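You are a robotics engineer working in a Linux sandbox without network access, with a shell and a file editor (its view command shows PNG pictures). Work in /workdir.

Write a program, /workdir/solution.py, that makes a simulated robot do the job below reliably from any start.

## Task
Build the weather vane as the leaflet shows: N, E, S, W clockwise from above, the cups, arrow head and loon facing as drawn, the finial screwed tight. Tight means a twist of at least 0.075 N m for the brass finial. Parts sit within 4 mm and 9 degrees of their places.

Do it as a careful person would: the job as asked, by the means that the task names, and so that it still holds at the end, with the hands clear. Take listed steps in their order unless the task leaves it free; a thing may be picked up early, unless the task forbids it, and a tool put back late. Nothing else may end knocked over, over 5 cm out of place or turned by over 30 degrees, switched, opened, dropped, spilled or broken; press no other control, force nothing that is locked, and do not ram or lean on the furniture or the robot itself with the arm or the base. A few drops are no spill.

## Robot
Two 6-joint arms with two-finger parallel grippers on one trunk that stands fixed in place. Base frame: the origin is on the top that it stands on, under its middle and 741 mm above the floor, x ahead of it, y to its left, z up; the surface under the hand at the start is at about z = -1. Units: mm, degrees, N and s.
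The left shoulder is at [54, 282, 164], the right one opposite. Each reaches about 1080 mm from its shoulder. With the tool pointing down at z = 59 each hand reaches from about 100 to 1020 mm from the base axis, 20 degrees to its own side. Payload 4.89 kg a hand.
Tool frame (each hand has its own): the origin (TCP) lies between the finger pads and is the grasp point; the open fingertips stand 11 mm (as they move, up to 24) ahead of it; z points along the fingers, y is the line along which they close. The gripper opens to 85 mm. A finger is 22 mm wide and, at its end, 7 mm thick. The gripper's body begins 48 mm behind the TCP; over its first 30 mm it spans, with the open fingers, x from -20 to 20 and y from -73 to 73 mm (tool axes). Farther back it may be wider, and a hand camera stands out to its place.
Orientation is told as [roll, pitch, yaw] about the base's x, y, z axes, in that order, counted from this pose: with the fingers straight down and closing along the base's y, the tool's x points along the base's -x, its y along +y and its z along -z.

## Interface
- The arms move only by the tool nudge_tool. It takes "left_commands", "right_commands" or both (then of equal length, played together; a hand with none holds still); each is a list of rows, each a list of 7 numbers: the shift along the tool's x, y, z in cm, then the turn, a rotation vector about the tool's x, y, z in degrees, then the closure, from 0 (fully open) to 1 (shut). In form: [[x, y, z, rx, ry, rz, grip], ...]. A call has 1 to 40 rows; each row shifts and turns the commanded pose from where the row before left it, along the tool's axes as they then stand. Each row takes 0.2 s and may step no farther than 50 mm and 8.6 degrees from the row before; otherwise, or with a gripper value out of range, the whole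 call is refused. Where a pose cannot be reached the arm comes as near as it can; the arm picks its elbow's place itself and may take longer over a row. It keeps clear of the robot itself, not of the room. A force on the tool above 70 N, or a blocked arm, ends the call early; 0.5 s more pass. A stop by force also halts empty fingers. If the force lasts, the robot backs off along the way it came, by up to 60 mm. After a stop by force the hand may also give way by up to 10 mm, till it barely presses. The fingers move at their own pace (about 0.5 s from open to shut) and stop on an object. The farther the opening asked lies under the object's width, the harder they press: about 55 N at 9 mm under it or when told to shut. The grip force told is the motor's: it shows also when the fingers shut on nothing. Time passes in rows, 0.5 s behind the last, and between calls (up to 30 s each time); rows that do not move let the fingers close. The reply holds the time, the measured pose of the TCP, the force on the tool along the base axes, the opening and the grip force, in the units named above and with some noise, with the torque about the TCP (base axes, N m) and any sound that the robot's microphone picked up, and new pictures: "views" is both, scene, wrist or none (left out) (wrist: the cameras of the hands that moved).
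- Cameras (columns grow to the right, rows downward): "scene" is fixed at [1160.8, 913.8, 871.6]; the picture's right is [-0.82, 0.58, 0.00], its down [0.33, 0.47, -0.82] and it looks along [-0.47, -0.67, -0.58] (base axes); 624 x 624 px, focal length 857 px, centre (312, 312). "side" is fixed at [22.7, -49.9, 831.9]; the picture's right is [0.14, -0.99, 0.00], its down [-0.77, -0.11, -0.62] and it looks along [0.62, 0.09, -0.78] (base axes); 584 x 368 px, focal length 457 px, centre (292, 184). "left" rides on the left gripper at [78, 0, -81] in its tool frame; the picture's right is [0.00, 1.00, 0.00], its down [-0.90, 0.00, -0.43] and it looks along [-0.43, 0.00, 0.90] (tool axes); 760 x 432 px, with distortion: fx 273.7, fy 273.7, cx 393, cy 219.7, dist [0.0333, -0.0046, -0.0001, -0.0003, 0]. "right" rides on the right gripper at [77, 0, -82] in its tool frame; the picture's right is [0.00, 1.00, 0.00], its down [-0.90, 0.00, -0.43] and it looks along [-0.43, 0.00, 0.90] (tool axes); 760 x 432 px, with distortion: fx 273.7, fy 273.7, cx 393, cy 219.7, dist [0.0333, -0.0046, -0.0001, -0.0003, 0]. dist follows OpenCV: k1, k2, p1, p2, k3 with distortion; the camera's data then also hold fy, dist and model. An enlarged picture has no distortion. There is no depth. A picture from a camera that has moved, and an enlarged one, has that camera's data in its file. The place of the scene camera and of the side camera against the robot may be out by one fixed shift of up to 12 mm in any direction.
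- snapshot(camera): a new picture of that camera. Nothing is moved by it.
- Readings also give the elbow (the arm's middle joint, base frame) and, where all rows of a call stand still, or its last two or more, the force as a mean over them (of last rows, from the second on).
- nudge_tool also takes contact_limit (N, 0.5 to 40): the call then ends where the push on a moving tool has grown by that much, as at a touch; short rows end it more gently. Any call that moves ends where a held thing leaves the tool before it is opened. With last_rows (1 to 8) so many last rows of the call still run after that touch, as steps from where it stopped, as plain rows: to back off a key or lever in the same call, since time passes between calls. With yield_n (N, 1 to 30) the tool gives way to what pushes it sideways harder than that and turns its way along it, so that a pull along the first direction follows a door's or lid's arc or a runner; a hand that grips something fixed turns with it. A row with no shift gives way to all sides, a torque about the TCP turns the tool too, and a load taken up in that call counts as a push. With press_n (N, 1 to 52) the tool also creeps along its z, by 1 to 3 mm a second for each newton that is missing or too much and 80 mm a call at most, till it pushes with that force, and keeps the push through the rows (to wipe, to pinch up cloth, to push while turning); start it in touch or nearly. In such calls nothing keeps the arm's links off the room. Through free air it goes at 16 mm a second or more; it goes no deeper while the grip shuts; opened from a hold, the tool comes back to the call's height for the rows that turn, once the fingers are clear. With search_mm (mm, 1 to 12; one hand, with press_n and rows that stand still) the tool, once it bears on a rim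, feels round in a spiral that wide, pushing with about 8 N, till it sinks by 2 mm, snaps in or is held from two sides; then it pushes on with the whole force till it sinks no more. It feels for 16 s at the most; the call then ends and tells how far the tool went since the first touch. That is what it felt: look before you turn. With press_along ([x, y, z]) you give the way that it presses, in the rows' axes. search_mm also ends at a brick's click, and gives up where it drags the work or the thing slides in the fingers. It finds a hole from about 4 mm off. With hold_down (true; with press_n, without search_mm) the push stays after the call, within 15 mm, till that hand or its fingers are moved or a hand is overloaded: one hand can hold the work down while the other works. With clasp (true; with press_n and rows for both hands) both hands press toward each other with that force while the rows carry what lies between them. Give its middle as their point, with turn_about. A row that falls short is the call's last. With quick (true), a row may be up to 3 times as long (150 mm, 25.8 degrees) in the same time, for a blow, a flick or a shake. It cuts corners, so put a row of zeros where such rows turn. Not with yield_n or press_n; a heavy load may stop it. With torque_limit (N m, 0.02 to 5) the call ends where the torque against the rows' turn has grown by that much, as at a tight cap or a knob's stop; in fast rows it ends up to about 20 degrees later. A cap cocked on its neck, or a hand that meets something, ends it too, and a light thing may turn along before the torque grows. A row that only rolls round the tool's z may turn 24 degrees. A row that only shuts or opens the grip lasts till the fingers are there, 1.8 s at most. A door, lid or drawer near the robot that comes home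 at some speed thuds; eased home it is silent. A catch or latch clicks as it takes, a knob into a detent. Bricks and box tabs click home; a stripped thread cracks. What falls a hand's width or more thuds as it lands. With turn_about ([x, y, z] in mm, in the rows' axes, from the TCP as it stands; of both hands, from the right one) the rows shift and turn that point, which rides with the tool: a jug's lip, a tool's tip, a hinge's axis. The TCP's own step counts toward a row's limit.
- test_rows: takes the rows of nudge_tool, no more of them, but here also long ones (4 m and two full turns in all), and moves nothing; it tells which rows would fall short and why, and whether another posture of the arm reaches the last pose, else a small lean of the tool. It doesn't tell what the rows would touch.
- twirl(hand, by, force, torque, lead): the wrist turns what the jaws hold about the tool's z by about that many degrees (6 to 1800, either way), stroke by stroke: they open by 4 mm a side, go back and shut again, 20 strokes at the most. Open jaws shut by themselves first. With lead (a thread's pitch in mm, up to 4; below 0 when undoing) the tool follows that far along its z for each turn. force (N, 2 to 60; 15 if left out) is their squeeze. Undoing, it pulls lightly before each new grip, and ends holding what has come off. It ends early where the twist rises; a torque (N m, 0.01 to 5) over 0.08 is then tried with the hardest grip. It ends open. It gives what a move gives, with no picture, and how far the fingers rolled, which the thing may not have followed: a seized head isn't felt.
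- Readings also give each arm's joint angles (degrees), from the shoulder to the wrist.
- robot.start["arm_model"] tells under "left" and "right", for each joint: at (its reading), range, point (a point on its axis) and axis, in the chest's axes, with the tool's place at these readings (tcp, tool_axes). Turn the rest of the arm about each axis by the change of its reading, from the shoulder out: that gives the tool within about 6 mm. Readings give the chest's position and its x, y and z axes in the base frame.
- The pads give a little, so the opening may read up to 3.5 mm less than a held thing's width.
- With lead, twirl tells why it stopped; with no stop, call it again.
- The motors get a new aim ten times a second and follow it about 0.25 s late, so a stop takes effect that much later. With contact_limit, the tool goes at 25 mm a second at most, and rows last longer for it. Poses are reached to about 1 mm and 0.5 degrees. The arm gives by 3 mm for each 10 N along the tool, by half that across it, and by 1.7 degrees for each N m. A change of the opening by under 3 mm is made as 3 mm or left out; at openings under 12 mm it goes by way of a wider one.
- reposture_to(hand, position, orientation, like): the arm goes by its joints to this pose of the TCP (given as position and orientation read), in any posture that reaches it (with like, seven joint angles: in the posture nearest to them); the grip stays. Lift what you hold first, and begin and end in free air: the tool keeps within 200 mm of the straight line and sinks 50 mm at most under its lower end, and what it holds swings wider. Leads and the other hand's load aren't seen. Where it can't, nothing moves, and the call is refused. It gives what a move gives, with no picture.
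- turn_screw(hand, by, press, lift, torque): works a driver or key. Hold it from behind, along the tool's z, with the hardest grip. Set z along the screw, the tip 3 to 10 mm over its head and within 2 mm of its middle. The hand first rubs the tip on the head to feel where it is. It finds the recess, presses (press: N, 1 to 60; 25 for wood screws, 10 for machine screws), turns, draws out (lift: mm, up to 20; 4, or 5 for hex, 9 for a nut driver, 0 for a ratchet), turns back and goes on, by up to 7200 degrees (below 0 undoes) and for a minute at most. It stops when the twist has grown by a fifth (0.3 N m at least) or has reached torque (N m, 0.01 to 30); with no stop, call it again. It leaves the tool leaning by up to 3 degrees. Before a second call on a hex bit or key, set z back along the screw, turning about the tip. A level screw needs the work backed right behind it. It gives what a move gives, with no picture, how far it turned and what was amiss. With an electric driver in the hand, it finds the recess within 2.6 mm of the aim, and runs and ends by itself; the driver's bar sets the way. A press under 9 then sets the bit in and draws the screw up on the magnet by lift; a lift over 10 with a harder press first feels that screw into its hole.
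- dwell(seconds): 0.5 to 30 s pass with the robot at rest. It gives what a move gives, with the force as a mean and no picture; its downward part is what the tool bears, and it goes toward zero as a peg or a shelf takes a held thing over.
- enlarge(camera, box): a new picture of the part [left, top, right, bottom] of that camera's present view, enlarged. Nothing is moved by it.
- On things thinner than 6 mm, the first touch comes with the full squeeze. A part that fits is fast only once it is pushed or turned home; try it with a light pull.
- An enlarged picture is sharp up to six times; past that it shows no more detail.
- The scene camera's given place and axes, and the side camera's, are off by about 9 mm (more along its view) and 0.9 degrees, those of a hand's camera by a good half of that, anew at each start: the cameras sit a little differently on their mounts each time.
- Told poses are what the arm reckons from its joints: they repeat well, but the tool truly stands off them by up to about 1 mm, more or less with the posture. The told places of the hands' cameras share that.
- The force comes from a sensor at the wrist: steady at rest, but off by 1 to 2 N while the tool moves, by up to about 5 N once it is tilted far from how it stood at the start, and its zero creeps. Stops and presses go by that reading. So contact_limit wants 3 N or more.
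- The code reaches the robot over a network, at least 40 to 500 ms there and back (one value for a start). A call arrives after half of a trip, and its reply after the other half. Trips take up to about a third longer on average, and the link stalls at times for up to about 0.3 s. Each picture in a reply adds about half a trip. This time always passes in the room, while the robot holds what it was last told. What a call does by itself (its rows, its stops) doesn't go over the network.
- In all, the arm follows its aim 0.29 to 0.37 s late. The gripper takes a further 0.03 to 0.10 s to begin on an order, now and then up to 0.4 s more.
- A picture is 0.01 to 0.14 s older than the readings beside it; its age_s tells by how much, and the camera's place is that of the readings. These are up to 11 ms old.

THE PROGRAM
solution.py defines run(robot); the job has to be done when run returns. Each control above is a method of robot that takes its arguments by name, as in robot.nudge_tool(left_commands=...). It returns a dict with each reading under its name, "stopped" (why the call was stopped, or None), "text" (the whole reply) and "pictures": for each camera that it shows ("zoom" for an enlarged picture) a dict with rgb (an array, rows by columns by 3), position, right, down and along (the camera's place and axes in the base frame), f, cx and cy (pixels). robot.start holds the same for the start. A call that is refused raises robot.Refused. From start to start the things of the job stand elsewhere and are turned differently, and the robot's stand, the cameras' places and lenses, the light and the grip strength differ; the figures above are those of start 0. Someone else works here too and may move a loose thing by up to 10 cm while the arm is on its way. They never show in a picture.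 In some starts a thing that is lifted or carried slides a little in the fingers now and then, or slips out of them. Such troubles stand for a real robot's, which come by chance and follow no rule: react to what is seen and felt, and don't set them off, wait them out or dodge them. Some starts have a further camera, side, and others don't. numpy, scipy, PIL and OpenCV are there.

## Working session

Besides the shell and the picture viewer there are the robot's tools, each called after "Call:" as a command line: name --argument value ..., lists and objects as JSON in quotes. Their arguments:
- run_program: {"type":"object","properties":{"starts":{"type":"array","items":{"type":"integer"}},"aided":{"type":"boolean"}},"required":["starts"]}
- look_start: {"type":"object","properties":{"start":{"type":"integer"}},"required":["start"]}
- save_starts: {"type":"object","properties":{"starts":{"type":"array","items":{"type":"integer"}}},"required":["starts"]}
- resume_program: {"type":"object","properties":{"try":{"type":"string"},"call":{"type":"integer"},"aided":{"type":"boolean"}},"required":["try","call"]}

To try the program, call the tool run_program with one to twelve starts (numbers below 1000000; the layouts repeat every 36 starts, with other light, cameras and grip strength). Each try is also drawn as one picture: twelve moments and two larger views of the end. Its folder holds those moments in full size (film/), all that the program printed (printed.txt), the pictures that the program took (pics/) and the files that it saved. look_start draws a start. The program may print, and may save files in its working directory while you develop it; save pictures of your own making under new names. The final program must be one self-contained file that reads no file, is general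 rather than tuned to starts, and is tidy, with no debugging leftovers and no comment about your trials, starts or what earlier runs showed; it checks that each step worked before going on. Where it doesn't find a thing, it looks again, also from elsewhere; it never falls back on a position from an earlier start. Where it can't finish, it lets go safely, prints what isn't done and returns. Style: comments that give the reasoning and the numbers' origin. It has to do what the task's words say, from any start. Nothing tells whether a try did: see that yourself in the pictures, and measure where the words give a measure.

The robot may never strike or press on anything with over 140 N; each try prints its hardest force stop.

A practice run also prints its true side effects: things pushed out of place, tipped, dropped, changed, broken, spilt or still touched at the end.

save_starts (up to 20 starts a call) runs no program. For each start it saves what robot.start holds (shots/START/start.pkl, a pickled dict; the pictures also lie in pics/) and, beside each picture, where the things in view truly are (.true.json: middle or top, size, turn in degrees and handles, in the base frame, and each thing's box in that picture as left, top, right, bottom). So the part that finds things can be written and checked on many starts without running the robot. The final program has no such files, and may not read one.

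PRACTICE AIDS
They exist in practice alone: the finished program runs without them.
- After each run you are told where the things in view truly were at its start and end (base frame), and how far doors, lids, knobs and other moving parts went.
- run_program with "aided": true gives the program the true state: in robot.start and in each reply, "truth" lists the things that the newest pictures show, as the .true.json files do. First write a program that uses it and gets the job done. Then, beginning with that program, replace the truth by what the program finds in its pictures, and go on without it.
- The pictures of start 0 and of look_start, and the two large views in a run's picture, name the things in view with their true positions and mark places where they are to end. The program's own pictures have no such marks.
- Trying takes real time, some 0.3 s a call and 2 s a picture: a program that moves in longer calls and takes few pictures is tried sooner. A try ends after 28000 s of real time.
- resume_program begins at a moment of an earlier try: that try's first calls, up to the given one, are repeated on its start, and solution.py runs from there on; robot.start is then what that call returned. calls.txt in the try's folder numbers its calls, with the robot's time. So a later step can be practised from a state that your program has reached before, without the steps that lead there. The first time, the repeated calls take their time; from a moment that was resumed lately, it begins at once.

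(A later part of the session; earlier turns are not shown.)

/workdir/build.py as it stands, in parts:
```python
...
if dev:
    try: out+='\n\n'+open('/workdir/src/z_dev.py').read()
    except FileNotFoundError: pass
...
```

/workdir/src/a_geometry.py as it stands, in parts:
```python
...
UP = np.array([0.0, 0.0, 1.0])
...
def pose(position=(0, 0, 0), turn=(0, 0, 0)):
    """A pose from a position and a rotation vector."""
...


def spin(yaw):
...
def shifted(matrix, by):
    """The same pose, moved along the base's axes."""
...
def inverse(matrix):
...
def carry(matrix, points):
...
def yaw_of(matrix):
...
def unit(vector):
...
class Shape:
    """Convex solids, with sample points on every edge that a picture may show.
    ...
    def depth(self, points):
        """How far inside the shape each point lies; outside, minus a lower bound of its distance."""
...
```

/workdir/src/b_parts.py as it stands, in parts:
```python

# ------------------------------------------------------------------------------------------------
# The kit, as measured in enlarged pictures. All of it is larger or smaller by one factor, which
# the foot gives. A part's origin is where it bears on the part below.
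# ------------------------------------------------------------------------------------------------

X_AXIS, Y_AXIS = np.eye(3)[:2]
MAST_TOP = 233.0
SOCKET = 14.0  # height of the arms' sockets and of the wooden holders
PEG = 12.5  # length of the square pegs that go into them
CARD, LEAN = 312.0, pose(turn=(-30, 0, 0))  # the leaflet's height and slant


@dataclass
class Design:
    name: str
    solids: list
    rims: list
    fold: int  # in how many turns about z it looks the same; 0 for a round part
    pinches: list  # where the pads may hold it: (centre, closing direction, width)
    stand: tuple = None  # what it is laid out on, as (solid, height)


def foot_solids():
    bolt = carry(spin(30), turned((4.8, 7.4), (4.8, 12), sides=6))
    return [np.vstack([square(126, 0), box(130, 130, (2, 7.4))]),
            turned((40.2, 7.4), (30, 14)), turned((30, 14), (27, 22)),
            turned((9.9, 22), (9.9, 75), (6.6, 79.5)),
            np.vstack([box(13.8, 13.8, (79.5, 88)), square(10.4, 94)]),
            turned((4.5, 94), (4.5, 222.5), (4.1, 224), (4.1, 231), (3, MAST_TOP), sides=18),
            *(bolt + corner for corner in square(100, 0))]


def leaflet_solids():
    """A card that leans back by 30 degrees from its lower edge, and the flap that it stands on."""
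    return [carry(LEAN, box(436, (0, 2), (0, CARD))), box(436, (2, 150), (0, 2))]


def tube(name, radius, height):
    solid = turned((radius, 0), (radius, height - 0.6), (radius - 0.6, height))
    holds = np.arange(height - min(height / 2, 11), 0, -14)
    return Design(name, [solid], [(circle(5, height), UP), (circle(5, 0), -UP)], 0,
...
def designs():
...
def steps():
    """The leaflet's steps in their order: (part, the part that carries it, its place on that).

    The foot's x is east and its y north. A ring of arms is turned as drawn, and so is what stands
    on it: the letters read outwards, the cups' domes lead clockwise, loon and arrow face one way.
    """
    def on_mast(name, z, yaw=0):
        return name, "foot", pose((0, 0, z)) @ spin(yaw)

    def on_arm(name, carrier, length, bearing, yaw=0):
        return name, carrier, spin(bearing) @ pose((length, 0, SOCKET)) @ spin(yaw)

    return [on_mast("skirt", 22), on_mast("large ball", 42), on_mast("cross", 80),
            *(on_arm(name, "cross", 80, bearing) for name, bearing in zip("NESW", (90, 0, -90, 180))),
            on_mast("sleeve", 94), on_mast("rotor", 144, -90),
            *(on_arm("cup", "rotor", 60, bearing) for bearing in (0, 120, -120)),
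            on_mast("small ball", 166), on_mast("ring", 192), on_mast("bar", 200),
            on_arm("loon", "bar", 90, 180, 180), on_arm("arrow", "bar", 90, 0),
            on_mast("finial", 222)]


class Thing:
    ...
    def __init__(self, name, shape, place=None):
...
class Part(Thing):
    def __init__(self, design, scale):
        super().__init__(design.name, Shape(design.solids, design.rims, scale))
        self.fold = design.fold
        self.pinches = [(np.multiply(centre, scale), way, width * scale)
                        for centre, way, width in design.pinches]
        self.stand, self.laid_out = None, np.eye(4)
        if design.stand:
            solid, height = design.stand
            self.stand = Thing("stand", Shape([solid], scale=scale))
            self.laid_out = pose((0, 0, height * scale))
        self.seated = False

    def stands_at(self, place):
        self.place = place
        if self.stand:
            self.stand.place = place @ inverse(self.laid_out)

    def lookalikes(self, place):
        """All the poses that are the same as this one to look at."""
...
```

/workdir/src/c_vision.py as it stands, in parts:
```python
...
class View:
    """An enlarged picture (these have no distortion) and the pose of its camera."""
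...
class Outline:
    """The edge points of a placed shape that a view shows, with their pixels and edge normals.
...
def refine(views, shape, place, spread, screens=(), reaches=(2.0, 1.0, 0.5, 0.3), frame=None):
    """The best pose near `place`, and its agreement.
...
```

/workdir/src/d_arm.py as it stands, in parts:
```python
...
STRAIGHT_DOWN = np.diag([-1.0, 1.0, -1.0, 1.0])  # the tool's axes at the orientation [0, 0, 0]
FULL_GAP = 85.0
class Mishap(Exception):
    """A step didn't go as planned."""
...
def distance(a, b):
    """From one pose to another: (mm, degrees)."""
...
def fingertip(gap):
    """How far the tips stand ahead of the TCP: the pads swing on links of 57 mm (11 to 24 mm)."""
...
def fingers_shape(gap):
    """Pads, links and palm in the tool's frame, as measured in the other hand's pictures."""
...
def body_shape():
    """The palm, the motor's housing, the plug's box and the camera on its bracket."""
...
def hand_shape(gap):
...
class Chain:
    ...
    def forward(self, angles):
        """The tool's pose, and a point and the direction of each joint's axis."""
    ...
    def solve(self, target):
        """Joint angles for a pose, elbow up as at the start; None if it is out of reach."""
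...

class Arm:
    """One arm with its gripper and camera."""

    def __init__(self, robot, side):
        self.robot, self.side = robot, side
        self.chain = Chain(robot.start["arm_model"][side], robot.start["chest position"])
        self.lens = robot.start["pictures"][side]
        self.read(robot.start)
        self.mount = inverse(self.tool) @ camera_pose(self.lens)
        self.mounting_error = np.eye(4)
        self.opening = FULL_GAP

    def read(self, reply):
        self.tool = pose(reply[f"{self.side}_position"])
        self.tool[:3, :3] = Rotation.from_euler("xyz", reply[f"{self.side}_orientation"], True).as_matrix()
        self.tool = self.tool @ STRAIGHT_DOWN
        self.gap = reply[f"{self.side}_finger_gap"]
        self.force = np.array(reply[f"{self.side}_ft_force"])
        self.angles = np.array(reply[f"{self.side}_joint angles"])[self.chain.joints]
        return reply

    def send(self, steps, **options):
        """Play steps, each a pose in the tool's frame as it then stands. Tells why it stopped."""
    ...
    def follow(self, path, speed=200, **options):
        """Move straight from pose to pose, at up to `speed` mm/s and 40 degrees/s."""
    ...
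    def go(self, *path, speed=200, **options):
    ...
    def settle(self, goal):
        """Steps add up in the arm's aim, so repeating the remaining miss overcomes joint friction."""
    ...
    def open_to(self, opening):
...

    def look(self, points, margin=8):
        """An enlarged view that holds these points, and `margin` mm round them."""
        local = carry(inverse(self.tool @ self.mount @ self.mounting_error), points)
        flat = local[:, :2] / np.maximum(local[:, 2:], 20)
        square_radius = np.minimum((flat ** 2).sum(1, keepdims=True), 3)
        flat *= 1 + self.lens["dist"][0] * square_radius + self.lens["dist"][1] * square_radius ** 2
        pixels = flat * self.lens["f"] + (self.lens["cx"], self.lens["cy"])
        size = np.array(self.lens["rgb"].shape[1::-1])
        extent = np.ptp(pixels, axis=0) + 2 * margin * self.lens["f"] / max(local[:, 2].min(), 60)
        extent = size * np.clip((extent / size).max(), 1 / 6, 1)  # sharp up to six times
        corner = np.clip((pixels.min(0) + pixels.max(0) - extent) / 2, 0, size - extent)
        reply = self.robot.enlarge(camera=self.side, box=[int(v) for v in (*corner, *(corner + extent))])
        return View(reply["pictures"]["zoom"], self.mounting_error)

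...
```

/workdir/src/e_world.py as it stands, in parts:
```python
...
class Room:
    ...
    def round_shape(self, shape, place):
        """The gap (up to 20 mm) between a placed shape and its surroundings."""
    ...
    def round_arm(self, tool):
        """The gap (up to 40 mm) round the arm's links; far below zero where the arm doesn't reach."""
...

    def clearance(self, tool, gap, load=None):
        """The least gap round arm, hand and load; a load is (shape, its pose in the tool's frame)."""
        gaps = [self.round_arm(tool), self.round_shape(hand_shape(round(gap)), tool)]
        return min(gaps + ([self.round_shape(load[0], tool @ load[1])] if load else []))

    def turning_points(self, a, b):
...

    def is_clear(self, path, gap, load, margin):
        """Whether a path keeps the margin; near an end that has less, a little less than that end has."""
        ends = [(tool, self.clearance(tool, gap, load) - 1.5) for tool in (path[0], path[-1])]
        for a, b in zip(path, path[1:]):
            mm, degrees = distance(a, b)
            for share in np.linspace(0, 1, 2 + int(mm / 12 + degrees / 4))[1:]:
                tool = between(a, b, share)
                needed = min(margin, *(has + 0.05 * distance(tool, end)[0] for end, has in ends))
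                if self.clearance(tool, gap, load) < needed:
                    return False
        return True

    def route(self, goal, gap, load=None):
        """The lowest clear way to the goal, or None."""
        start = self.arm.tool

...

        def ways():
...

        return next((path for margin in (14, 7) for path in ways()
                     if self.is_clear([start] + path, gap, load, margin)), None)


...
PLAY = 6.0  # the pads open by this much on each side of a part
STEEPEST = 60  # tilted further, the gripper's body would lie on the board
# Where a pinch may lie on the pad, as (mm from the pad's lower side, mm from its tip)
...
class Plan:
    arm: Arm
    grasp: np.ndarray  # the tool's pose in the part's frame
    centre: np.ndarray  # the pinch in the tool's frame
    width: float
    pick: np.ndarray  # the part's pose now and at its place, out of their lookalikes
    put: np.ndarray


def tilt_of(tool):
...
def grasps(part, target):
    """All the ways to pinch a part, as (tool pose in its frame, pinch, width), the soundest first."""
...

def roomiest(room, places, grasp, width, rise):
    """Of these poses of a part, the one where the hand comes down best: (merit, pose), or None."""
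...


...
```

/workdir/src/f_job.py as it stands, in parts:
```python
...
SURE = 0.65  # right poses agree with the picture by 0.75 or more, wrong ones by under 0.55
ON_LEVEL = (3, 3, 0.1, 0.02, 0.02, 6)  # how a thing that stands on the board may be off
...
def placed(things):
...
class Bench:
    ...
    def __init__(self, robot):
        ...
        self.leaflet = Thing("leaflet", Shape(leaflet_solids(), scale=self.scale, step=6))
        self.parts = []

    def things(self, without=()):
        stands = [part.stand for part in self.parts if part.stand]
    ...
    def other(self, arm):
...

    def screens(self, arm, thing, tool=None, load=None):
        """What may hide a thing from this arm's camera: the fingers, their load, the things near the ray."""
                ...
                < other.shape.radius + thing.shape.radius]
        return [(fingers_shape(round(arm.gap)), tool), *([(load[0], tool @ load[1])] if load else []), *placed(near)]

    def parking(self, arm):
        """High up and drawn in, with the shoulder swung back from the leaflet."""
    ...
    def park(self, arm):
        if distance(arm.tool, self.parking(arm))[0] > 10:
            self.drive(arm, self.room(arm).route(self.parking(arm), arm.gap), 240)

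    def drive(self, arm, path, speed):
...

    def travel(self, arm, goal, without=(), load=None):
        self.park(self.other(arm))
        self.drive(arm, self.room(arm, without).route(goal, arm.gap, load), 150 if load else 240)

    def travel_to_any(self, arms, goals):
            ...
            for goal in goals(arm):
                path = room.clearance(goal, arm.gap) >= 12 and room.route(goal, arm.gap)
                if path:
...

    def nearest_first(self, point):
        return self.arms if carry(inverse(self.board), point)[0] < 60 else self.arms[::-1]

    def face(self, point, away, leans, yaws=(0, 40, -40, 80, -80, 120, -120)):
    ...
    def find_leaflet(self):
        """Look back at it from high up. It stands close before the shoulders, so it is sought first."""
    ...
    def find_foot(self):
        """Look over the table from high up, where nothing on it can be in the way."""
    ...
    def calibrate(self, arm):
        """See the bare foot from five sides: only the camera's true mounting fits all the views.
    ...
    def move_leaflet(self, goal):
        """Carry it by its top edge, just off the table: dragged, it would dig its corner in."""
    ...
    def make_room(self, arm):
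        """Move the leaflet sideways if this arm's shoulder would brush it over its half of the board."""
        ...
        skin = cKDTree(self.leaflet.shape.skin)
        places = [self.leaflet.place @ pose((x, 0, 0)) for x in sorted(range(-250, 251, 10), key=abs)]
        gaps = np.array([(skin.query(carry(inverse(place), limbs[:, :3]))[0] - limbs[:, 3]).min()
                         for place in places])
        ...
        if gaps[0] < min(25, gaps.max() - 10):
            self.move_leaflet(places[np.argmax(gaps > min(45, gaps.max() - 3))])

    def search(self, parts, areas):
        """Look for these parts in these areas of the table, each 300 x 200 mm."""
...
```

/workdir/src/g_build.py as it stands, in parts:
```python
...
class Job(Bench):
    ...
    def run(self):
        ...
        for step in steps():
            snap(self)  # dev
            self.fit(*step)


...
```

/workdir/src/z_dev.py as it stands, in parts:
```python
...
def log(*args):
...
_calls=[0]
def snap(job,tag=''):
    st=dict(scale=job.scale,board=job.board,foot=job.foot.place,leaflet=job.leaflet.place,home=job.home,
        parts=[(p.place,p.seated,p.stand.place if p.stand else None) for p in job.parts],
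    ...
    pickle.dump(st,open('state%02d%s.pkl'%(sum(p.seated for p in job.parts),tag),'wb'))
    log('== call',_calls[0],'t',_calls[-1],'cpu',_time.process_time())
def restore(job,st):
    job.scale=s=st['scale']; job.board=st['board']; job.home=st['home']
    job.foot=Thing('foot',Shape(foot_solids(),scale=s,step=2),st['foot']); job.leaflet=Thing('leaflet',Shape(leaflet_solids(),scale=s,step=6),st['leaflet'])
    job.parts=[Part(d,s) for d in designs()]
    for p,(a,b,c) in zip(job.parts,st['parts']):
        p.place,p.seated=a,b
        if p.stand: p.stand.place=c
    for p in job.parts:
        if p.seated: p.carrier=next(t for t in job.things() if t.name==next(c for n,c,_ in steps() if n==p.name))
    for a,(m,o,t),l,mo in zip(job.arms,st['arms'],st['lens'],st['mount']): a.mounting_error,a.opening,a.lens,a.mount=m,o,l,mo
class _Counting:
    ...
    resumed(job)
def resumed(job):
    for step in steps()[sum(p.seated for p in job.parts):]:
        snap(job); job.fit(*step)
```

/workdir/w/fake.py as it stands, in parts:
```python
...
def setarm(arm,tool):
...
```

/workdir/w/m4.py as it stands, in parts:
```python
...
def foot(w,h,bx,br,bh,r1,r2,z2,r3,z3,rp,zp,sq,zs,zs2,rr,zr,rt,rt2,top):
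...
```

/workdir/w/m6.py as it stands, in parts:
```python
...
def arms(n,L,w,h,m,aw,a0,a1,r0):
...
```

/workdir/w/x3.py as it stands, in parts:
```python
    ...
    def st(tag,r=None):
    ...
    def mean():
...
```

```bash
cd /workdir
cp -r src src_v1 && python3 - <<'E'
def sub(p,*pairs):
    s=open(p).read()
    for a,b in pairs:
        assert s.count(a)==1,(p,a,s.count(a))
        s=s.replace(a,b)
    open(p,'w').write(s)
open('w/ed.py','w').write('''def sub(p,*pairs):
    p='/workdir/src/'+p
    s=open(p).read()
    for a,b in pairs:
        assert s.count(a)==1,(p,a,s.count(a))
        s=s.replace(a,b)
    open(p,'w').write(s)
def cut(p,a,b,new):
    p='/workdir/src/'+p
    s=open(p).read(); assert s.count(a)==1,(a,s.count(a))
    i=s.index(a); j=s.index(b,i) if b else len(s)
    open(p,'w').write(s[:i]+new+s[j:])
''')
import sys; sys.path.insert(0,'w')
from ed import *
sub('b_parts.py',('on_mast("finial", 222)','on_mast("finial", 224)'),
('''    def __init__(self, design, scale):
        super().__init__(design.name, Shape(design.solids, design.rims, scale))
''','''    def __init__(self, design, scale, carrier, seat):
        super().__init__(design.name, Shape(design.solids, design.rims, scale))
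        self.carrier, self.seat = carrier, shifted(seat, (scale - 1) * seat[:3, 3])
        # How far it slides down the mast, or into its socket
        self.depth = scale * (MAST_TOP - seat[2, 3] if carrier.name == "foot" else PEG)
'''),
('''        self.seated = False

''','''        self.seated = False
        self.last_seen = None

    @property
    def target(self):
        return self.carrier.place @ self.seat

'''),
('''        self.place = place
        if self.stand:''','''        self.place = self.last_seen = place
        if self.stand:'''))
sub('d_arm.py',('''        self.opening = FULL_GAP

''','''        self.opening = FULL_GAP
        self.load = None

'''),
('''        self.angles = np.array(reply''','''        self.twist = reply[f"{self.side}_torque"][2]
        self.angles = np.array(reply'''),
('''class Arm:
''','''@dataclass
class Load:
    part: Part
    held: np.ndarray  # its pose in the tool's frame
    pinch: np.ndarray  # where the pads touch it, in the tool's frame


class Arm:
'''),
('''    def look(self, points, margin=8):''','''    def feels_something(self):
        """Empty fingers reach the opening asked."""
        return self.gap > self.opening + 2

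    def mean_twist(self):
        """Four readings bring the sensor's noise down to under 0.01 N m."""
        twists = []
        for _ in range(4):
            self.read(self.robot.dwell(seconds=0.5))
            twists.append(self.twist)
        return np.mean(twists)

    def look(self, points, margin=8):'''))
sub('e_world.py',
('''    def clearance(self, tool, gap, load=None):
        """The least gap round arm, hand and load; a load is (shape, its pose in the tool's frame)."""
        gaps = [self.round_arm(tool), self.round_shape(hand_shape(round(gap)), tool)]
        return min(gaps + ([self.round_shape(load[0], tool @ load[1])] if load else []))
''','''    def clearance(self, tool):
        """The least gap round arm, hand and load."""
        load = self.arm.load
        gaps = [self.round_arm(tool), self.round_shape(hand_shape(round(self.arm.gap)), tool)]
        return min(gaps + ([self.round_shape(load.part.shape, tool @ load.held)] if load else []))
'''),
('def is_clear(self, path, gap, load, margin)','def is_clear(self, path, margin)'),
('(tool, self.clearance(tool, gap, load) - 1.5)','(tool, self.clearance(tool) - 1.5)'),
('if self.clearance(tool, gap, load) < needed','if self.clearance(tool) < needed'),
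('def route(self, goal, gap, load=None)','def route(self, goal)'),
('''        return next((path for margin in (14, 7) for path in ways()
                     if self.is_clear([start] + path, gap, load, margin)), None)''',
'''        return next((path for margin in (14, 7) for path in ways() if self.is_clear([start] + path, margin)), None)'''),
('''    arm: Arm
    grasp: np.ndarray  # the tool's pose in the part's frame
    centre: np.ndarray  # the pinch in the tool's frame
''','''    arm: Arm
    grasp: np.ndarray  # the tool's pose in the part's frame
    pinch: np.ndarray  # where the pads touch it, in the tool's frame
'''),
('STEEPEST = 60 ','RISE = 55.0  # the hand comes straight down on a part from this high: no part stands higher\nSTEEPEST = 60 '))
cut('e_world.py','def roomiest',None,'''def least(gaps, needed):
    """The least of the gaps, or the first that is too small."""
    found = np.inf
    for gap in gaps:
        found = min(found, gap)
        if found < needed:
            break
    return found


def roomiest(room, places, grasp, width, rise):
    """Of these poses of a part, the one where the hand comes down best; None if it can't at any."""
    options = []
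    for place in places:
        tool = place @ grasp
        above = [shifted(tool, (0, 0, z)) for z in np.linspace(0, rise, 2 + int(rise / 20))]
        # The body needs more room than the pads: it is measured less well and it swings wider.
        body = least((room.round_shape(body_shape(), tool) for tool in above), 6)
        if body < 6 or room.round_shape(fingers_shape(round(width)), tool) < 1:
            continue
        fingers = least((room.round_shape(fingers_shape(round(width + 2 * PLAY)), tool) for tool in above), 1)
        if fingers < 1:
            continue
        links = least((room.round_arm(above[k]) for k in (0, -1, len(above) // 2)), 0)
        if links < 0:
            continue
        chain = room.arm.chain
        angles = chain.solve(tool)
        strain = (((angles - chain.range.mean(1)) / np.ptp(chain.range, axis=1)) ** 2).sum()
        wrist = chain.forward(angles)[1][3:, 2].min()
        options.append((min(fingers, 6) / 3 + body / 7 + min(links, 20) / 20 + min(wrist, 250) / 100 - 4 * strain,
                        place))
    return max(options, key=lambda option: option[0], default=(0, None))[1]


def choose_grasp(room, part, target, rise):
    """The soundest grasp that the arm can make both where the part is and where it goes, or None."""
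    for grasp, pinch, width in grasps(part, target):
        itself = carry(inverse(grasp), part.shape.skin)
        if hand_shape(round(width + 2.5)).depth(itself).max() > -0.4:
            continue
        put = roomiest(room, part.lookalikes(target), grasp, width, rise)
        pick = None if put is None else roomiest(room, part.lookalikes(part.place), grasp, width, RISE + 15)
        if pick is not None:
            return Plan(room.arm, grasp, pinch, width, pick, put)
    return None
''')
sub('f_job.py',
('''        self.parts = []

''','''        self.leaflet_home = None
        self.parts = []
        self.worker = self.right  # the arm that the leaflet was last moved for

'''),
('def screens(self, arm, thing, tool=None, load=None)','def screens(self, arm, thing, tool=None)'),
('''        return [(fingers_shape(round(arm.gap)), tool), *([(load[0], tool @ load[1])] if load else []), *placed(near)]
''','''        load = [(arm.load.part.shape, tool @ arm.load.held)] if arm.load else []
        return [(fingers_shape(round(arm.gap)), tool), *load, *placed(near)]

    def see(self, arm, thing, spread, reaches=(2, 1, 0.5, 0.3)):
        """Look at a thing from where the hand is: its place, and how well that agrees with the picture."""
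        view = arm.look(carry(thing.place, thing.shape.corners))
        place, score = refine([view], thing.shape, thing.place, spread, self.screens(arm, thing), reaches)
        log("  see", thing.name, score, inverse(thing.place) @ place, view, thing.shape, place)  # dev
        return place, score
'''),
('.route(self.parking(arm), arm.gap)','.route(self.parking(arm))'),
('''    def travel(self, arm, goal, without=(), load=None):
        self.park(self.other(arm))
        self.drive(arm, self.room(arm, without).route(goal, arm.gap, load), 150 if load else 240)
''','''    def travel(self, arm, goal):
        self.park(self.other(arm))
        path = self.room(arm).route(goal)
        if path is None:
            self.park(arm)
            path = self.room(arm).route(goal)
        self.drive(arm, path, 150 if arm.load else 240)
'''),
('room.clearance(goal, arm.gap) >= 12 and room.route(goal, arm.gap)','room.clearance(goal) >= 12 and room.route(goal)'),
('''        return self.arms if carry(inverse(self.board), point)[0] < 60 else self.arms[::-1]
''','''        """Each arm has its half of the board; the middle goes to the one that is at work."""
        border = 60 if self.worker is self.right else -60
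        return self.arms if carry(inverse(self.board), point)[0] < border else self.arms[::-1]
'''),
('''        places = [self.leaflet.place @ pose((x, 0, 0)) for x in sorted(range(-250, 251, 10), key=abs)]
''','''        places = [self.leaflet.place] + [self.leaflet_home @ pose((x, 0, 0))
                                         for x in sorted(range(-250, 251, 10), key=abs)]
'''),
('''gaps.max() - 3))])
''','''gaps.max() - 3))])
        self.worker = arm
'''))
open('src/g_build.py','w').write('''

# ------------------------------------------------------------------------------------------------
# Building
# ------------------------------------------------------------------------------------------------

HOVER = 12.0  # a part waits this high over the mast's tip or a socket's mouth
STROKE = 35  # the fingers may roll this far from square to the bar, before they near the loon's beak
TIGHT = 0.125  # N m: the 0.075 asked for, and five times the error of a mean reading


class Job(Bench):
    def persist(self, action, *arguments, tries=3):
        for left in reversed(range(tries)):
            try:
                return action(*arguments)
            except Mishap as mishap:
                log("!!", str(mishap))  # dev
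                snap(self, "_%d" % _calls[0])  # dev
                if not left:
                    raise
                print(f"Trying again, since {mishap}.")
                self.take_stock()

    def take_stock(self):
        """After a mishap: let things come to rest, and feel whether a load is still there."""
        reply = self.robot.dwell(seconds=2)
        for arm in self.arms:
            arm.read(reply)
            if arm.load and not arm.feels_something():
                arm.load.part.last_seen = arm.tool @ arm.load.held
                log("!! lost at", inverse(self.board) @ arm.load.part.last_seen, reply["text"][-200:])  # dev
                arm.load = None

    def measure_foot(self):
        self.find_foot()
        self.calibrate(self.right)
        self.find_leaflet()
        self.calibrate(self.left)

    def prepare(self):
        for arm in self.arms:
            arm.go(shifted(arm.tool, (0, 0, 450 - arm.tool[2, 3])), self.parking(arm), speed=240)
        self.find_leaflet()
        self.persist(self.measure_foot)
        self.leaflet_home = self.leaflet.place
        for design, (_, carrier, seat) in zip(designs(), steps()):
            carrier = next(thing for thing in (self.foot, *self.parts) if thing.name == carrier)
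            self.parts.append(Part(design, self.scale, carrier, seat))
        self.search(self.parts, [self.board @ pose((x, y, 0)) for x in (300, 0, -300) for y in (-120, 80)])

    def find(self, part):
        near = self.board if part.last_seen is None else part.last_seen
        x, y, _ = carry(inverse(self.board), near[:3, 3])
        self.search([part], [self.board @ pose((x, y + dy, 0)) for dy in (-60, 60)])
        if part.place is None:
            raise Mishap(f"the {part.name} is not to be seen")

    def plan(self, part):
        for arm in self.nearest_first(part.place[:3, 3]):
            self.make_room(arm)
            self.park(self.other(arm))
            plan = choose_grasp(self.room(arm, [part]), part, part.target, part.depth + HOVER)
            if plan:
                log("plan", part.name, arm.side, "tilts", tilt_of(plan.pick @ plan.grasp), tilt_of(plan.put @ plan.grasp), "pinch", plan.pinch)  # dev
                return plan
        raise Mishap(f"there is no way to grasp the {part.name}")

    def take(self, part):
        plan = self.plan(part)
        arm, part.place = plan.arm, plan.pick
        part.seat = inverse(part.carrier.place) @ plan.put
        self.travel(arm, shifted(plan.pick @ plan.grasp, (0, 0, RISE)))
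        arm.open_to(plan.width + 2 * PLAY)
        place, score = self.see(arm, part, ON_LEVEL)
        if score < SURE:
            part.place = None
            raise Mishap(f"the {part.name} is no longer where it was")
        part.place = part.last_seen = place
        tool = place @ plan.grasp
        arm.go(shifted(tool, (0, 0, RISE)))
        blocked = arm.follow([tool], contact_limit=5)
        if not blocked:
            arm.settle(tool)
            arm.open_to(plan.width - 9)  # the full squeeze
        log("  shut", arm.gap, plan.width, inverse(tool) @ arm.tool, arm.force)  # dev
        if blocked or not arm.feels_something() or arm.gap > plan.width + 3:
            arm.open_to(plan.width + 2 * PLAY)
            arm.go(shifted(tool, (0, 0, RISE)), speed=50)
            raise Mishap(f"the fingers missed the {part.name}")
        arm.load, part.place = Load(part, inverse(arm.tool) @ place, plan.pinch), None
        arm.go(shifted(arm.tool, (0, 0, 30)), speed=40)

    def vane(self):
        return [self.foot] + [part for part in self.parts if part.seated]

    def lookout(self, arm, hover, carrier):
        """A pose near the hovering one from which the camera sees past the load to foot and carrier."""
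        room, lens, options = self.room(arm), View(arm.lens), []
        back = unit(hover[:3, 0] * (-1, -1, 0))
        offsets = [away * back for away in (0, 40, 80, 120, 160)] + [y * hover[:3, 1] for y in (50, -50, 90, -90)]
        for offset in (offset + up * UP for offset in offsets for up in (20, 60)):
            tool = shifted(hover, offset)
            if room.clearance(tool) > 14:
                shown = [Outline(lens, thing.shape, thing.place, self.screens(arm, thing, tool),
                                 tool @ arm.mount, most=150).shown for thing in (self.foot, carrier)]
                options.append((min(shown[0], 0.5) + min(shown[1], 0.6) - np.linalg.norm(offset) / 600, tool))
        return max(options, key=lambda option: option[0], default=(0, hover))[1]

    def see_foot(self, arm):
        """The foot is loose and gives way to small pushes; all that is on it goes along."""
        place, score = self.see(arm, self.foot, (4, 4, 0.2, 0.05, 0.05, 3), (5, 3, 2, 1, 0.5))
        if score < SURE:
            raise Mishap("the foot is no longer where it was")
        motion = place @ inverse(self.foot.place)
        for thing in self.vane():
            thing.place = motion @ thing.place

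    def see_carrier(self, arm, carrier):
        """Arms have play on the mast: they turn, and tip by some degrees towards their heavier side."""
        if carrier is self.foot:
            return
        place, score = self.see(arm, carrier, (0.7, 0.7, 0.7, 3, 3, 6), (8, 6, 4, 3, 2, 1, 0.5, 0.3))
        if score < SURE:
            raise Mishap(f"the {carrier.name} is no longer as it was")
        motion = place @ inverse(carrier.place)
        for part in self.vane()[1:]:
            if carrier in (part, part.carrier):
                part.place = motion @ part.place

    def see_load(self, arm):
        """Measure how the part sits in the fingers, and tell whether it has slid.

        One camera judges distance poorly, so the fit is set free only where it agrees clearly better.
        """
        load, fingers = arm.load, [(fingers_shape(round(arm.gap)), arm.tool)]
        shape, frame = load.part.shape, arm.tool @ pose(load.pinch)
        view = arm.look(carry(arm.tool @ load.held, shape.corners), margin=12)
        place, score = refine([view], shape, arm.tool @ load.held, (0.3, 1, 0.3, 0.3, 0.3, 0.5), fingers, frame=frame)
        log("  held", score, inverse(arm.tool) @ place @ inverse(load.held), arm.gap, view, shape, place)  # dev
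        starts = [frame @ pose(turn=(0, turn, 0)) @ inverse(frame) @ place for turn in (0, 8, -8, 16, -16)]
        slid, better = max((refine([view], shape, start, (4, 1, 4, 1.5, 8, 3), fingers, (6, 4, 3, 2, 1, 0.5, 0.3), frame)
                            for start in starts), key=lambda fit: fit[1])
        log("  free", better, inverse(frame) @ slid @ inverse(load.held) @ pose(load.pinch), *((view, shape, slid) if better > score + 0.08 else ()))  # dev
        if max(score, better) < SURE:
            raise Mishap(f"the {load.part.name} can't be made out in the fingers")
        has_slid = better > score + 0.08
        load.held = inverse(arm.tool) @ (slid if has_slid else place)
        return has_slid

    def put(self, arm):
        """Bring the load over its place, and let it down till it bears."""
        load, part = arm.load, arm.load.part

        def over(height):
            return shifted(part.target @ inverse(load.held), (0, 0, height))

        self.travel(arm, self.lookout(arm, over(part.depth + HOVER), part.carrier))
        self.see_foot(arm)
        self.see_carrier(arm, part.carrier)
        self.travel(arm, over(part.depth + HOVER + 8))
        if self.see_load(arm):
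            log("!! slid")  # dev
            arm.go(over(part.depth + HOVER + 8))
        arm.go(over(part.depth + HOVER))
        arm.go(over(part.depth + 4))
        arm.settle(over(part.depth + 4))
        # Slowly where it enters and where it comes to bear: a stop takes a third of a second.
        for height, speed in ((part.depth - 6, 6), (5, 25), (-1.5, 6)):
            stopped = arm.follow([shifted(arm.tool, (0, 0, (over(height) - arm.tool)[2, 3]))], speed, contact_limit=6)
            log("  down", height, inverse(part.target) @ arm.tool @ load.held, arm.force, arm.gap)  # dev
            if stopped:
                break
        if not arm.feels_something():
            raise Mishap(f"the {part.name} slipped out")
        short = (arm.tool - over(0))[2, 3]
        if short > (part.depth + 2.5 if part.name == "finial" else 5):
            arm.go(shifted(arm.tool, (0, 0, part.depth + HOVER - short)), speed=30)
            raise Mishap(f"the {part.name} caught {short:.0f} mm over its place")

    def let_go(self, arm, rise):
        arm.open_to(arm.gap + 2 * PLAY)
        arm.load = None
        arm.go(shifted(arm.tool, (0, 0, 25)), speed=50)
        arm.go(shifted(arm.tool, (0, 0, max(rise, RISE) - 25)), speed=100)

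    def screw(self, arm, finial):
        """Turn the finial home in short strokes; twirl's long ones would sweep the loon round."""
        width, mast = finial.pinches[0][2], pose(finial.target[:3, 3])
        bar = next(part for part in self.parts if part.name == "bar")
        square_on = min((mast @ spin(yaw_of(bar.place) + turn) @ pose((0, 0, fingertip(width) + 1)) @ STRAIGHT_DOWN
                         for turn in (0, 180)), key=lambda tool: distance(tool, arm.tool)[1])

        def rolled():
            return yaw_of(inverse(square_on) @ arm.tool)

        if arm.load:  # let the thread take before the first new grip
            arm.go(mast @ spin(min(rolled() - STROKE, 0)) @ inverse(mast) @ arm.tool)
            arm.load = None
        for _ in range(55):  # 9 mm of thread at 1.25 mm a turn take 37 strokes
            arm.open_to(width + 8)
            arm.go(square_on @ spin(-STROKE), speed=20)
            arm.open_to(width - 4)
            # The push keeps the thread in mesh, and the loose foot from turning along.
            stopped = arm.send([spin(STROKE / 10)] * 20, press_n=5, torque_limit=0.07)
            log("  stroke", inverse(square_on) @ arm.tool, arm.force, arm.twist, arm.gap)  # dev
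            if not arm.feels_something():
                raise Mishap("the finial came off the mast")
            while stopped and rolled() < STROKE - 1:
                arm.send([spin(0.5)] * 3, press_n=10)
                log("  step", rolled(), arm.twist)  # dev
                if arm.twist > TIGHT:
                    twist = arm.mean_twist()
                    arm.open_to(width + 8)
                    twist -= arm.mean_twist()  # the sensor's zero creeps
                    log("  twist", twist)  # dev
                    if twist > TIGHT:
                        print(f"The finial is tight at {twist:.2f} N m.")
                        return
                    arm.open_to(width - 4)
        raise Mishap("the finial doesn't come tight")

    def fit(self, part):
        if not any(arm.load for arm in self.arms):
            if part.place is None:
                self.find(part)
            self.take(part)
        arm = next(arm for arm in self.arms if arm.load)
        self.put(arm)
        if part.name == "finial":
            self.screw(arm, part)
        part.last_seen = part.target
        self.let_go(arm, part.depth + HOVER)
        part.place, part.seated = part.target, True
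        self.see_carrier(arm, part.carrier)
        place, score = self.see(arm, part, (2, 2, 0.3, 2, 2, 5))
        if score < SURE:
            part.place, part.seated = None, False
            raise Mishap(f"the {part.name} isn't at its place")

    def tidy_up(self):
        if self.leaflet_home is not None:
            self.move_leaflet(self.leaflet_home)
        for arm in self.arms:
            self.park(arm)

    def run(self):
        try:
            self.prepare()
            for part in self.parts:
                snap(self)  # dev
                self.persist(self.fit, part, tries=3)
            self.tidy_up()
            print("The weather vane is built.")
        except (Mishap, self.robot.Refused) as mishap:
            print(f"Stopped, since {mishap}. Not fitted: {', '.join(p.name for p in self.parts if not p.seated)}.")


def run(robot):
    Job(robot).run()
''')
sub('z_dev.py',('home=job.home,','home=job.leaflet_home,worker=job.worker.side,more=[(p.seat,p.last_seen) for p in job.parts],\n        loads=[a.load and (job.parts.index(a.load.part),a.load.held,a.load.pinch) for a in job.arms],gaps=[a.gap for a in job.arms],'),
("job.home=st['home']","job.leaflet_home=st['home']; job.worker=getattr(job,st.get('worker','right'))"),
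('''    job.parts=[Part(d,s) for d in designs()]
''','''    job.parts=[]
    for d,(_,c,seat) in zip(designs(),steps()): job.parts.append(Part(d,s,next(t for t in (job.foot,*job.parts) if t.name==c),seat))
    for p,(a,b) in zip(job.parts,st.get('more',[])): p.seat,p.last_seen=a,b
    for a,l in zip(job.arms,st.get('loads',[])): a.load=l and Load(job.parts[l[0]],*l[1:])
'''),
('''    for p in job.parts:
        if p.seated: p.carrier=next(t for t in job.things() if t.name==next(c for n,c,_ in steps() if n==p.name))
''',''),
("'cpu',_time.process_time())","'cpu',_time.process_time(),'wall',_time.time()-_t0)"),
("_n=[0]\n","_n=[0]; _t0=_time.time()\n"))
cut('z_dev.py','def resumed(job)',None,'''def resumed(job):
    job.prepare=lambda: job.take_stock()
    job.run()
''')
sub('g_build.py',('''                snap(self)  # dev
''','''                if part.seated: continue  # dev
                snap(self)  # dev
'''))
E
python3 build.py && cd w && cat > t8.py <<'E'
from fake import *
import time
j=load('014_start7','00') if len(sys.argv)<2 else load(sys.argv[1],sys.argv[2])
for a in j.arms: setarm(a,j.parking(a))
j.leaflet.place=None
for part in j.parts:
    if part.seated: continue
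    arm=j.worker=j.nearest_first(part.place[:3,3])[0]; t=time.time()
    plan=choose_grasp(j.room(arm,[part]),part,part.target,part.depth+12)
    if plan:
        A,B=plan.pick@plan.grasp,plan.put@plan.grasp
        print(part.name,arm.side,'tilt %.0f'%tilt_of(A),'yaw %.0f %.0f'%(yaw_of(A@STRAIGHT_DOWN),yaw_of(B@STRAIGHT_DOWN)),'camz %.1f'%A[2,0],plan.pinch,'bite %.1f'%(fingertip(plan.width)-plan.pinch[2]),'%.1fs'%(time.time()-t))
    else: print(part.name,None,time.time()-t)
    part.place,part.seated=part.target,True
E
ls ../runs/*/state0[0-3]*; python3 t8.py
```

```text
1553 lines dev
../runs/013_start7/state00.pkl
../runs/013_start7/state01.pkl
../runs/013_start7/state02.pkl
../runs/013_start7/state03.pkl
../runs/014_start7/state00.pkl
../runs/014_start7/state01.pkl
../runs/014_start7/state02.pkl
../runs/014_start7/state03.pkl
skirt right tilt 50 yaw -15 -34 camz 0.8 [-4.   0.  19.1] bite 4.5 1.9s
large ball right tilt 50 yaw -66 -34 camz 0.8 [0.   0.   8.47] bite 13.0 1.4s
cross right tilt 50 yaw 11 -34 camz 0.8 [-7.   0.  17.4] bite 4.5 2.4s
N right tilt 0 yaw -79 11 camz 0.0 [ 0.   0.  11.3] bite 13.0 0.0s
E right tilt 0 yaw -79 -79 camz 0.0 [ 0.   0.  11.3] bite 13.0 0.0s
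S right tilt 0 yaw -79 -169 camz 0.0 [ 0.   0.  11.3] bite 13.0 0.0s
W right tilt 0 yaw -79 101 camz -0.0 [ 0.   0.  11.3] bite 13.0 0.0s
sleeve right tilt 30 yaw -30 -19 camz 0.5 [ 0.    0.   11.09] bite 13.0 1.2s
rotor left tilt 30 yaw 11 11 camz 0.5 [ 0.   0.  17.5] bite 6.5 0.3s
cup left tilt 0 yaw 98 11 camz 0.0 [ 0.    0.   11.27] bite 13.0 0.0s
cup left tilt 0 yaw 100 131 camz 0.0 [ 0.    0.   11.27] bite 13.0 0.0s
cup left tilt 0 yaw 101 -109 camz -0.0 [-0.    0.   11.27] bite 13.0 0.0s
small ball left tilt 0 yaw 13 -19 camz -0.0 [ 0.    0.   14.43] bite 9.0 1.6s
ring left tilt 0 yaw 15 -19 camz 0.0 [-0.    0.   21.09] bite 3.0 4.6s
bar left tilt 10 yaw -79 -79 camz 0.2 [ 0.   0.  17.5] bite 6.5 0.4s
loon left tilt 0 yaw 101 101 camz -0.0 [-0.    0.   11.28] bite 13.0 0.0s
arrow left tilt 0 yaw 101 101 camz 0.0 [ 0.   0.  11.3] bite 13.0 0.0s
finial right tilt 5 yaw -45 71 camz 0.1 [ 0.    0.   20.97] bite 3.0 6.7s
```

```bash
cd /workdir && python3 - <<'E'
import sys; sys.path.insert(0,'w')
from ed import *
sub('e_world.py',('''    pick: np.ndarray  # the part's pose now and at its place, out of their lookalikes
    put: np.ndarray
''','''    pick: np.ndarray  # which of the part's lookalike poses the grasp refers to
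'''),
('''            return Plan(room.arm, grasp, pinch, width, pick, put)
''','''            turn = inverse(target) @ put
            return Plan(room.arm, turn @ grasp, pinch, width, pick @ inverse(turn))
'''))
sub('g_build.py',('''        part.seat = inverse(part.carrier.place) @ plan.put
''',''),('tilt_of(plan.put @ plan.grasp)','tilt_of(part.target @ plan.grasp)'))
E
sed -i 's/plan.put/part.target/' w/t8.py; python3 build.py
```

```text
1552 lines dev
```

Call:
run_program --starts '[38,48,57,68]'

```text
start 38: the program ran to its end; ended at 121 s after 44 calls; force stops 0; side effects: none; picture: runs/021_start38/film.png
truly, at the start (base frame, mm): weather vane foot middle [445.0, -131.0, 120.0], turned 76.0 degrees; copper rain skirt middle [517.0, -442.0, 16.0], turned 76.0 degrees; large copper ball middle [539.0, -356.0, 25.0], turned 76.0 degrees; compass cross middle [359.0, -311.0, 13.0], turned 121.0 degrees; mast sleeve middle [451.0, -405.0, 31.0], turned 76.0 degrees; cup rotor middle [456.0, 79.0, 17.0], turned 76.0 degrees; small copper ball middle [559.0, 42.0, 19.0], turned 76.0 degrees; brass thrust ring middle [581.0, 128.0, 18.0], turned 76.0 degrees; vane bar middle [597.0, -169.0, 17.0], turned 76.0 degrees; north letter middle [352.0, -496.0, 34.0], turned 76.0 degrees; east letter middle [504.0, -534.0, 34.0], turned 76.0 degrees; south letter middle [428.0, -515.0, 34.0], turned 76.0 degrees; west letter middle [276.0, -477.0, 34.0], turned 76.0 degrees; wind cup middle [465.0, 258.0, 34.0], turned 76.0 degrees; wind cup middle [536.0, 240.0, 34.0], turned 76.0 degrees; wind cup middle [607.0, 222.0, 34.0], turned 76.0 degrees
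truly, at the end (base frame, mm): weather vane foot middle [445.0, -131.0, 120.0], turned 76.0 degrees; copper rain skirt middle [517.0, -442.0, 16.0], turned 76.0 degrees; large copper ball middle [539.0, -356.0, 25.0], turned 76.0 degrees; compass cross middle [359.0, -311.0, 13.0], turned 121.0 degrees; mast sleeve middle [451.0, -405.0, 31.0], turned 76.0 degrees; cup rotor middle [456.0, 79.0, 17.0], turned 76.0 degrees; small copper ball middle [559.0, 42.0, 19.0], turned 76.0 degrees; brass thrust ring middle [581.0, 128.0, 18.0], turned 76.0 degrees; vane bar middle [597.0, -169.0, 17.0], turned 76.0 degrees; north letter middle [352.0, -496.0, 34.0], turned 76.0 degrees; east letter middle [504.0, -534.0, 34.0], turned 76.0 degrees; south letter middle [428.0, -515.0, 34.0], turned 76.0 degrees; west letter middle [276.0, -477.0, 34.0], turned 76.0 degrees; wind cup middle [465.0, 258.0, 34.0], turned 76.0 degrees; wind cup middle [536.0, 240.0, 34.0], turned 76.0 degrees; wind cup middle [607.0, 222.0, 34.0], turned 76.0 degrees
Stopped, since the right arm fell short. Not fitted: skirt, large ball, cross, N, E, S, W, sleeve, rotor, cup, cup, cup, small ball, ring, bar, loon, arrow, finial.

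start 48: the program ran to its end; ended at 1668 s after 823 calls; force stops 0; side effects: none; picture: runs/021_start48/film.png
truly, at the start (base frame, mm): weather vane foot middle [479.0, 124.0, 119.0], turned 102.0 degrees; copper rain skirt middle [682.0, -122.0, 15.0], turned 102.0 degrees; large copper ball middle [663.0, -36.0, 24.0], turned 102.0 degrees; compass cross middle [482.0, -76.0, 12.0], turned 147.0 degrees; mast sleeve middle [606.0, -119.0, 29.0], turned 102.0 degrees; cup rotor middle [396.0, 316.0, 16.0], turned 102.0 degrees; small copper ball middle [505.0, 329.0, 18.0], turned 102.0 degrees; brass thrust ring middle [486.0, 415.0, 17.0], turned 102.0 degrees; vane bar middle [632.0, 157.0, 16.0], turned 102.0 degrees; north letter middle [558.0, -244.0, 32.0], turned 102.0 degrees; east letter middle [711.0, -211.0, 32.0], turned 102.0 degrees; south letter middle [635.0, -228.0, 32.0], turned 102.0 degrees; west letter middle [482.0, -261.0, 32.0], turned 102.0 degrees; wind cup middle [324.0, 481.0, 32.0], turned 102.0 degrees; wind cup middle [396.0, 496.0, 32.0], turned 102.0 degrees; wind cup middle [468.0, 511.0, 32.0], turned 102.0 degrees
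truly, at the end (base frame, mm): weather vane foot middle [478.0, 124.0, 119.0], turned 102.0 degrees; copper rain skirt middle [478.0, 124.0, 36.0], turned 69.0 degrees; large copper ball middle [478.0, 124.0, 65.0], turned 117.0 degrees; compass cross middle [478.0, 124.0, 90.0], turned 102.0 degrees; mast sleeve middle [478.0, 125.0, 121.0], turned 99.0 degrees; cup rotor middle [491.0, 127.0, 157.0], turned 103.0 degrees; small copper ball middle [478.0, 125.0, 180.0], turned 74.0 degrees; brass thrust ring middle [478.0, 125.0, 197.0], turned 68.0 degrees; vane bar middle [478.0, 125.0, 211.0], turned 103.0 degrees; north letter middle [402.0, 108.0, 110.0], turned -168.0 degrees; east letter middle [462.0, 201.0, 110.0], turned 102.0 degrees; south letter middle [555.0, 140.0, 110.0], turned 12.0 degrees; west letter middle [494.0, 48.0, 110.0], turned -78.0 degrees; wind cup middle [459.0, 69.0, 173.0], turned -107.0 degrees; wind cup middle [440.0, 169.0, 173.0], turned 134.0 degrees; wind cup middle [536.0, 135.0, 173.0], turned 13.0 degrees
The finial is tight at 0.25 N m.
The weather vane is built.

start 57: the program ran to its end; ended at 153 s after 69 calls; force stops 0; side effects: none; picture: runs/021_start57/film.png
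truly, at the start (base frame, mm): weather vane foot middle [482.0, -43.0, 119.0], turned 79.0 degrees; copper rain skirt middle [568.0, -344.0, 17.0], turned 79.0 degrees; large copper ball middle [585.0, -260.0, 25.0], turned 79.0 degrees; compass cross middle [407.0, -224.0, 14.0], turned 124.0 degrees; mast sleeve middle [502.0, -311.0, 31.0], turned 79.0 degrees; cup rotor middle [483.0, 162.0, 17.0], turned 79.0 degrees; small copper ball middle [586.0, 131.0, 19.0], turned 79.0 degrees; brass thrust ring middle [603.0, 216.0, 18.0], turned 79.0 degrees; vane bar middle [633.0, -74.0, 17.0], turned 79.0 degrees; north letter middle [409.0, -405.0, 34.0], turned 79.0 degrees; east letter middle [560.0, -436.0, 34.0], turned 79.0 degrees; south letter middle [485.0, -420.0, 34.0], turned 79.0 degrees; west letter middle [334.0, -390.0, 34.0], turned 79.0 degrees; wind cup middle [483.0, 338.0, 34.0], turned 79.0 degrees; wind cup middle [554.0, 323.0, 34.0], turned 79.0 degrees; wind cup middle [624.0, 309.0, 34.0], turned 79.0 degrees
truly, at the end (base frame, mm): weather vane foot middle [482.0, -43.0, 119.0], turned 79.0 degrees; copper rain skirt middle [558.0, -287.0, 17.0], turned 88.0 degrees; large copper ball middle [593.0, -249.0, 25.0], turned 68.0 degrees; compass cross middle [407.0, -224.0, 14.0], turned 124.0 degrees; mast sleeve middle [502.0, -311.0, 31.0], turned 79.0 degrees; cup rotor middle [483.0, 162.0, 17.0], turned 79.0 degrees; small copper ball middle [586.0, 131.0, 19.0], turned 79.0 degrees; brass thrust ring middle [603.0, 216.0, 18.0], turned 79.0 degrees; vane bar middle [633.0, -74.0, 17.0], turned 79.0 degrees; north letter middle [409.0, -405.0, 34.0], turned 79.0 degrees; east letter middle [560.0, -436.0, 34.0], turned 79.0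 degrees; south letter middle [485.0, -420.0, 34.0], turned 79.0 degrees; west letter middle [334.0, -390.0, 34.0], turned 79.0 degrees; wind cup middle [483.0, 338.0, 34.0], turned 79.0 degrees; wind cup middle [554.0, 323.0, 34.0], turned 79.0 degrees; wind cup middle [624.0, 309.0, 34.0], turned 79.0 degrees
Trying again, since the right arm was stopped: stopped in row 6 (right hand): the held thing left the tool; the commanded pose is now the measured one.
Trying again, since the skirt is not to be seen.
Stopped, since the skirt is not to be seen. Not fitted: skirt, large ball, cross, N, E, S, W, sleeve, rotor, cup, cup, cup, small ball, ring, bar, loon, arrow, finial.

start 68: the program ran to its end; ended at 1386 s after 783 calls; force stops 0; side effects: none; picture: runs/021_start68/film.png
truly, at the start (base frame, mm): weather vane foot middle [505.0, 27.0, 113.0], turned 86.0 degrees; copper rain skirt middle [626.0, -249.0, 15.0], turned 86.0 degrees; large copper ball middle [632.0, -166.0, 23.0], turned 86.0 degrees; compass cross middle [456.0, -155.0, 12.0], turned 131.0 degrees; mast sleeve middle [558.0, -226.0, 29.0], turned 86.0 degrees; cup rotor middle [479.0, 223.0, 16.0], turned 86.0 degrees; small copper ball middle [581.0, 208.0, 18.0], turned 86.0 degrees; brass thrust ring middle [586.0, 291.0, 17.0], turned 86.0 degrees; vane bar middle [653.0, 18.0, 16.0], turned 86.0 degrees; north letter middle [482.0, -328.0, 32.0], turned 86.0 degrees; east letter middle [630.0, -337.0, 32.0], turned 86.0 degrees; south letter middle [556.0, -333.0, 32.0], turned 86.0 degrees; west letter middle [409.0, -323.0, 32.0], turned 86.0 degrees; wind cup middle [456.0, 392.0, 32.0], turned 86.0 degrees; wind cup middle [525.0, 387.0, 32.0],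 turned 86.0 degrees; wind cup middle [595.0, 383.0, 32.0], turned 86.0 degrees
truly, at the end (base frame, mm): weather vane foot middle [505.0, 28.0, 113.0], turned 86.0 degrees; copper rain skirt middle [505.0, 29.0, 35.0], turned 81.0 degrees; large copper ball middle [506.0, 28.0, 62.0], turned 102.0 degrees; compass cross middle [505.0, 28.0, 86.0], turned 84.0 degrees; mast sleeve middle [505.0, 28.0, 116.0], turned 75.0 degrees; cup rotor middle [517.0, 25.0, 149.0], turned 77.0 degrees; small copper ball middle [505.0, 28.0, 171.0], turned 77.0 degrees; brass thrust ring middle [505.0, 28.0, 187.0], turned -13.0 degrees; vane bar middle [505.0, 28.0, 201.0], turned -142.0 degrees; north letter middle [432.0, 36.0, 106.0], turned 174.0 degrees; east letter middle [513.0, 102.0, 105.0], turned 83.0 degrees; south letter middle [578.0, 20.0, 105.0], turned -6.0 degrees; west letter middle [498.0, -45.0, 105.0], turned -96.0 degrees; wind cup middle [559.0, 13.0, 165.0], turned -13.0 degrees; wind cup middle [466.0, -11.0, 165.0], turned -133.0 degrees; wind cup middle [492.0, 82.0, 165.0], turned 107.0 degrees
Trying again, since the right arm was stopped: stopped in row 1 (right hand): the held thing left the tool; the commanded pose is now the measured one.
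Trying again, since the W is no longer where it was.
The finial is tight at 0.35 N m.
The weather vane is built.
```

```bash
cd /workdir && for d in runs/021*; do echo "--- $d"; cat $d/printed.txt | tail -8; grep -n '!!\|stop:' $d/log.txt | grep -v 'stop: touch' | head -20; grep '== call' $d/log.txt | tail -1; done
```

```text
--- runs/021_start38
Stopped, since the right arm fell short. Not fitted: skirt, large ball, cross, N, E, S, W, sleeve, rotor, cup, cup, cup, small ball, ring, bar, loon, arrow, finial.
--- runs/021_start48
The finial is tight at 0.25 N m.
The weather vane is built.
295:   stop: stopped in row 16 (right hand): the torque grew by the amount asked; the commanded pose is now the measured one
319:   stop: stopped in row 2 (right hand): the torque grew by the amount asked; the commanded pose is now the measured one
== call 521 t 988.10 cpu 74.28 wall 1047.51
--- runs/021_start57
Trying again, since the right arm was stopped: stopped in row 6 (right hand): the held thing left the tool; the commanded pose is now the measured one.
Trying again, since the skirt is not to be seen.
Stopped, since the skirt is not to be seen. Not fitted: skirt, large ball, cross, N, E, S, W, sleeve, rotor, cup, cup, cup, small ball, ring, bar, loon, arrow, finial.
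32:   stop: stopped in row 6 (right hand): the held thing left the tool; the commanded pose is now the measured one
33:!! the right arm was stopped: stopped in row 6 (right hand): the held thing left the tool; the commanded pose is now the measured one
35:!! lost at (-185.1 -126.4 124.9 |-0.0 -0.3 4.2) .0
40:!! the skirt is not to be seen
42:!! the skirt is not to be seen
== call 69 t 152.10 cpu 33.65 wall 144.16
--- runs/021_start68
Trying again, since the right arm was stopped: stopped in row 1 (right hand): the held thing left the tool; the commanded pose is now the measured one.
Trying again, since the W is no longer where it was.
The finial is tight at 0.35 N m.
The weather vane is built.
89:!! slid
114:   stop: stopped in row 1 (right hand): the held thing left the tool; the commanded pose is now the measured one
115:!! the right arm was stopped: stopped in row 1 (right hand): the held thing left the tool; the commanded pose is now the measured one
117:!! lost at (-355.3 73.3 43.1 |0.2 -0.4 1.1) 76.6
127:!! the W is no longer where it was
326:   stop: stopped in row 4 (right hand): the torque grew by the amount asked; the commanded pose is now the measured one
== call 575 t 890.10 cpu 70.55 wall 990.96
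```

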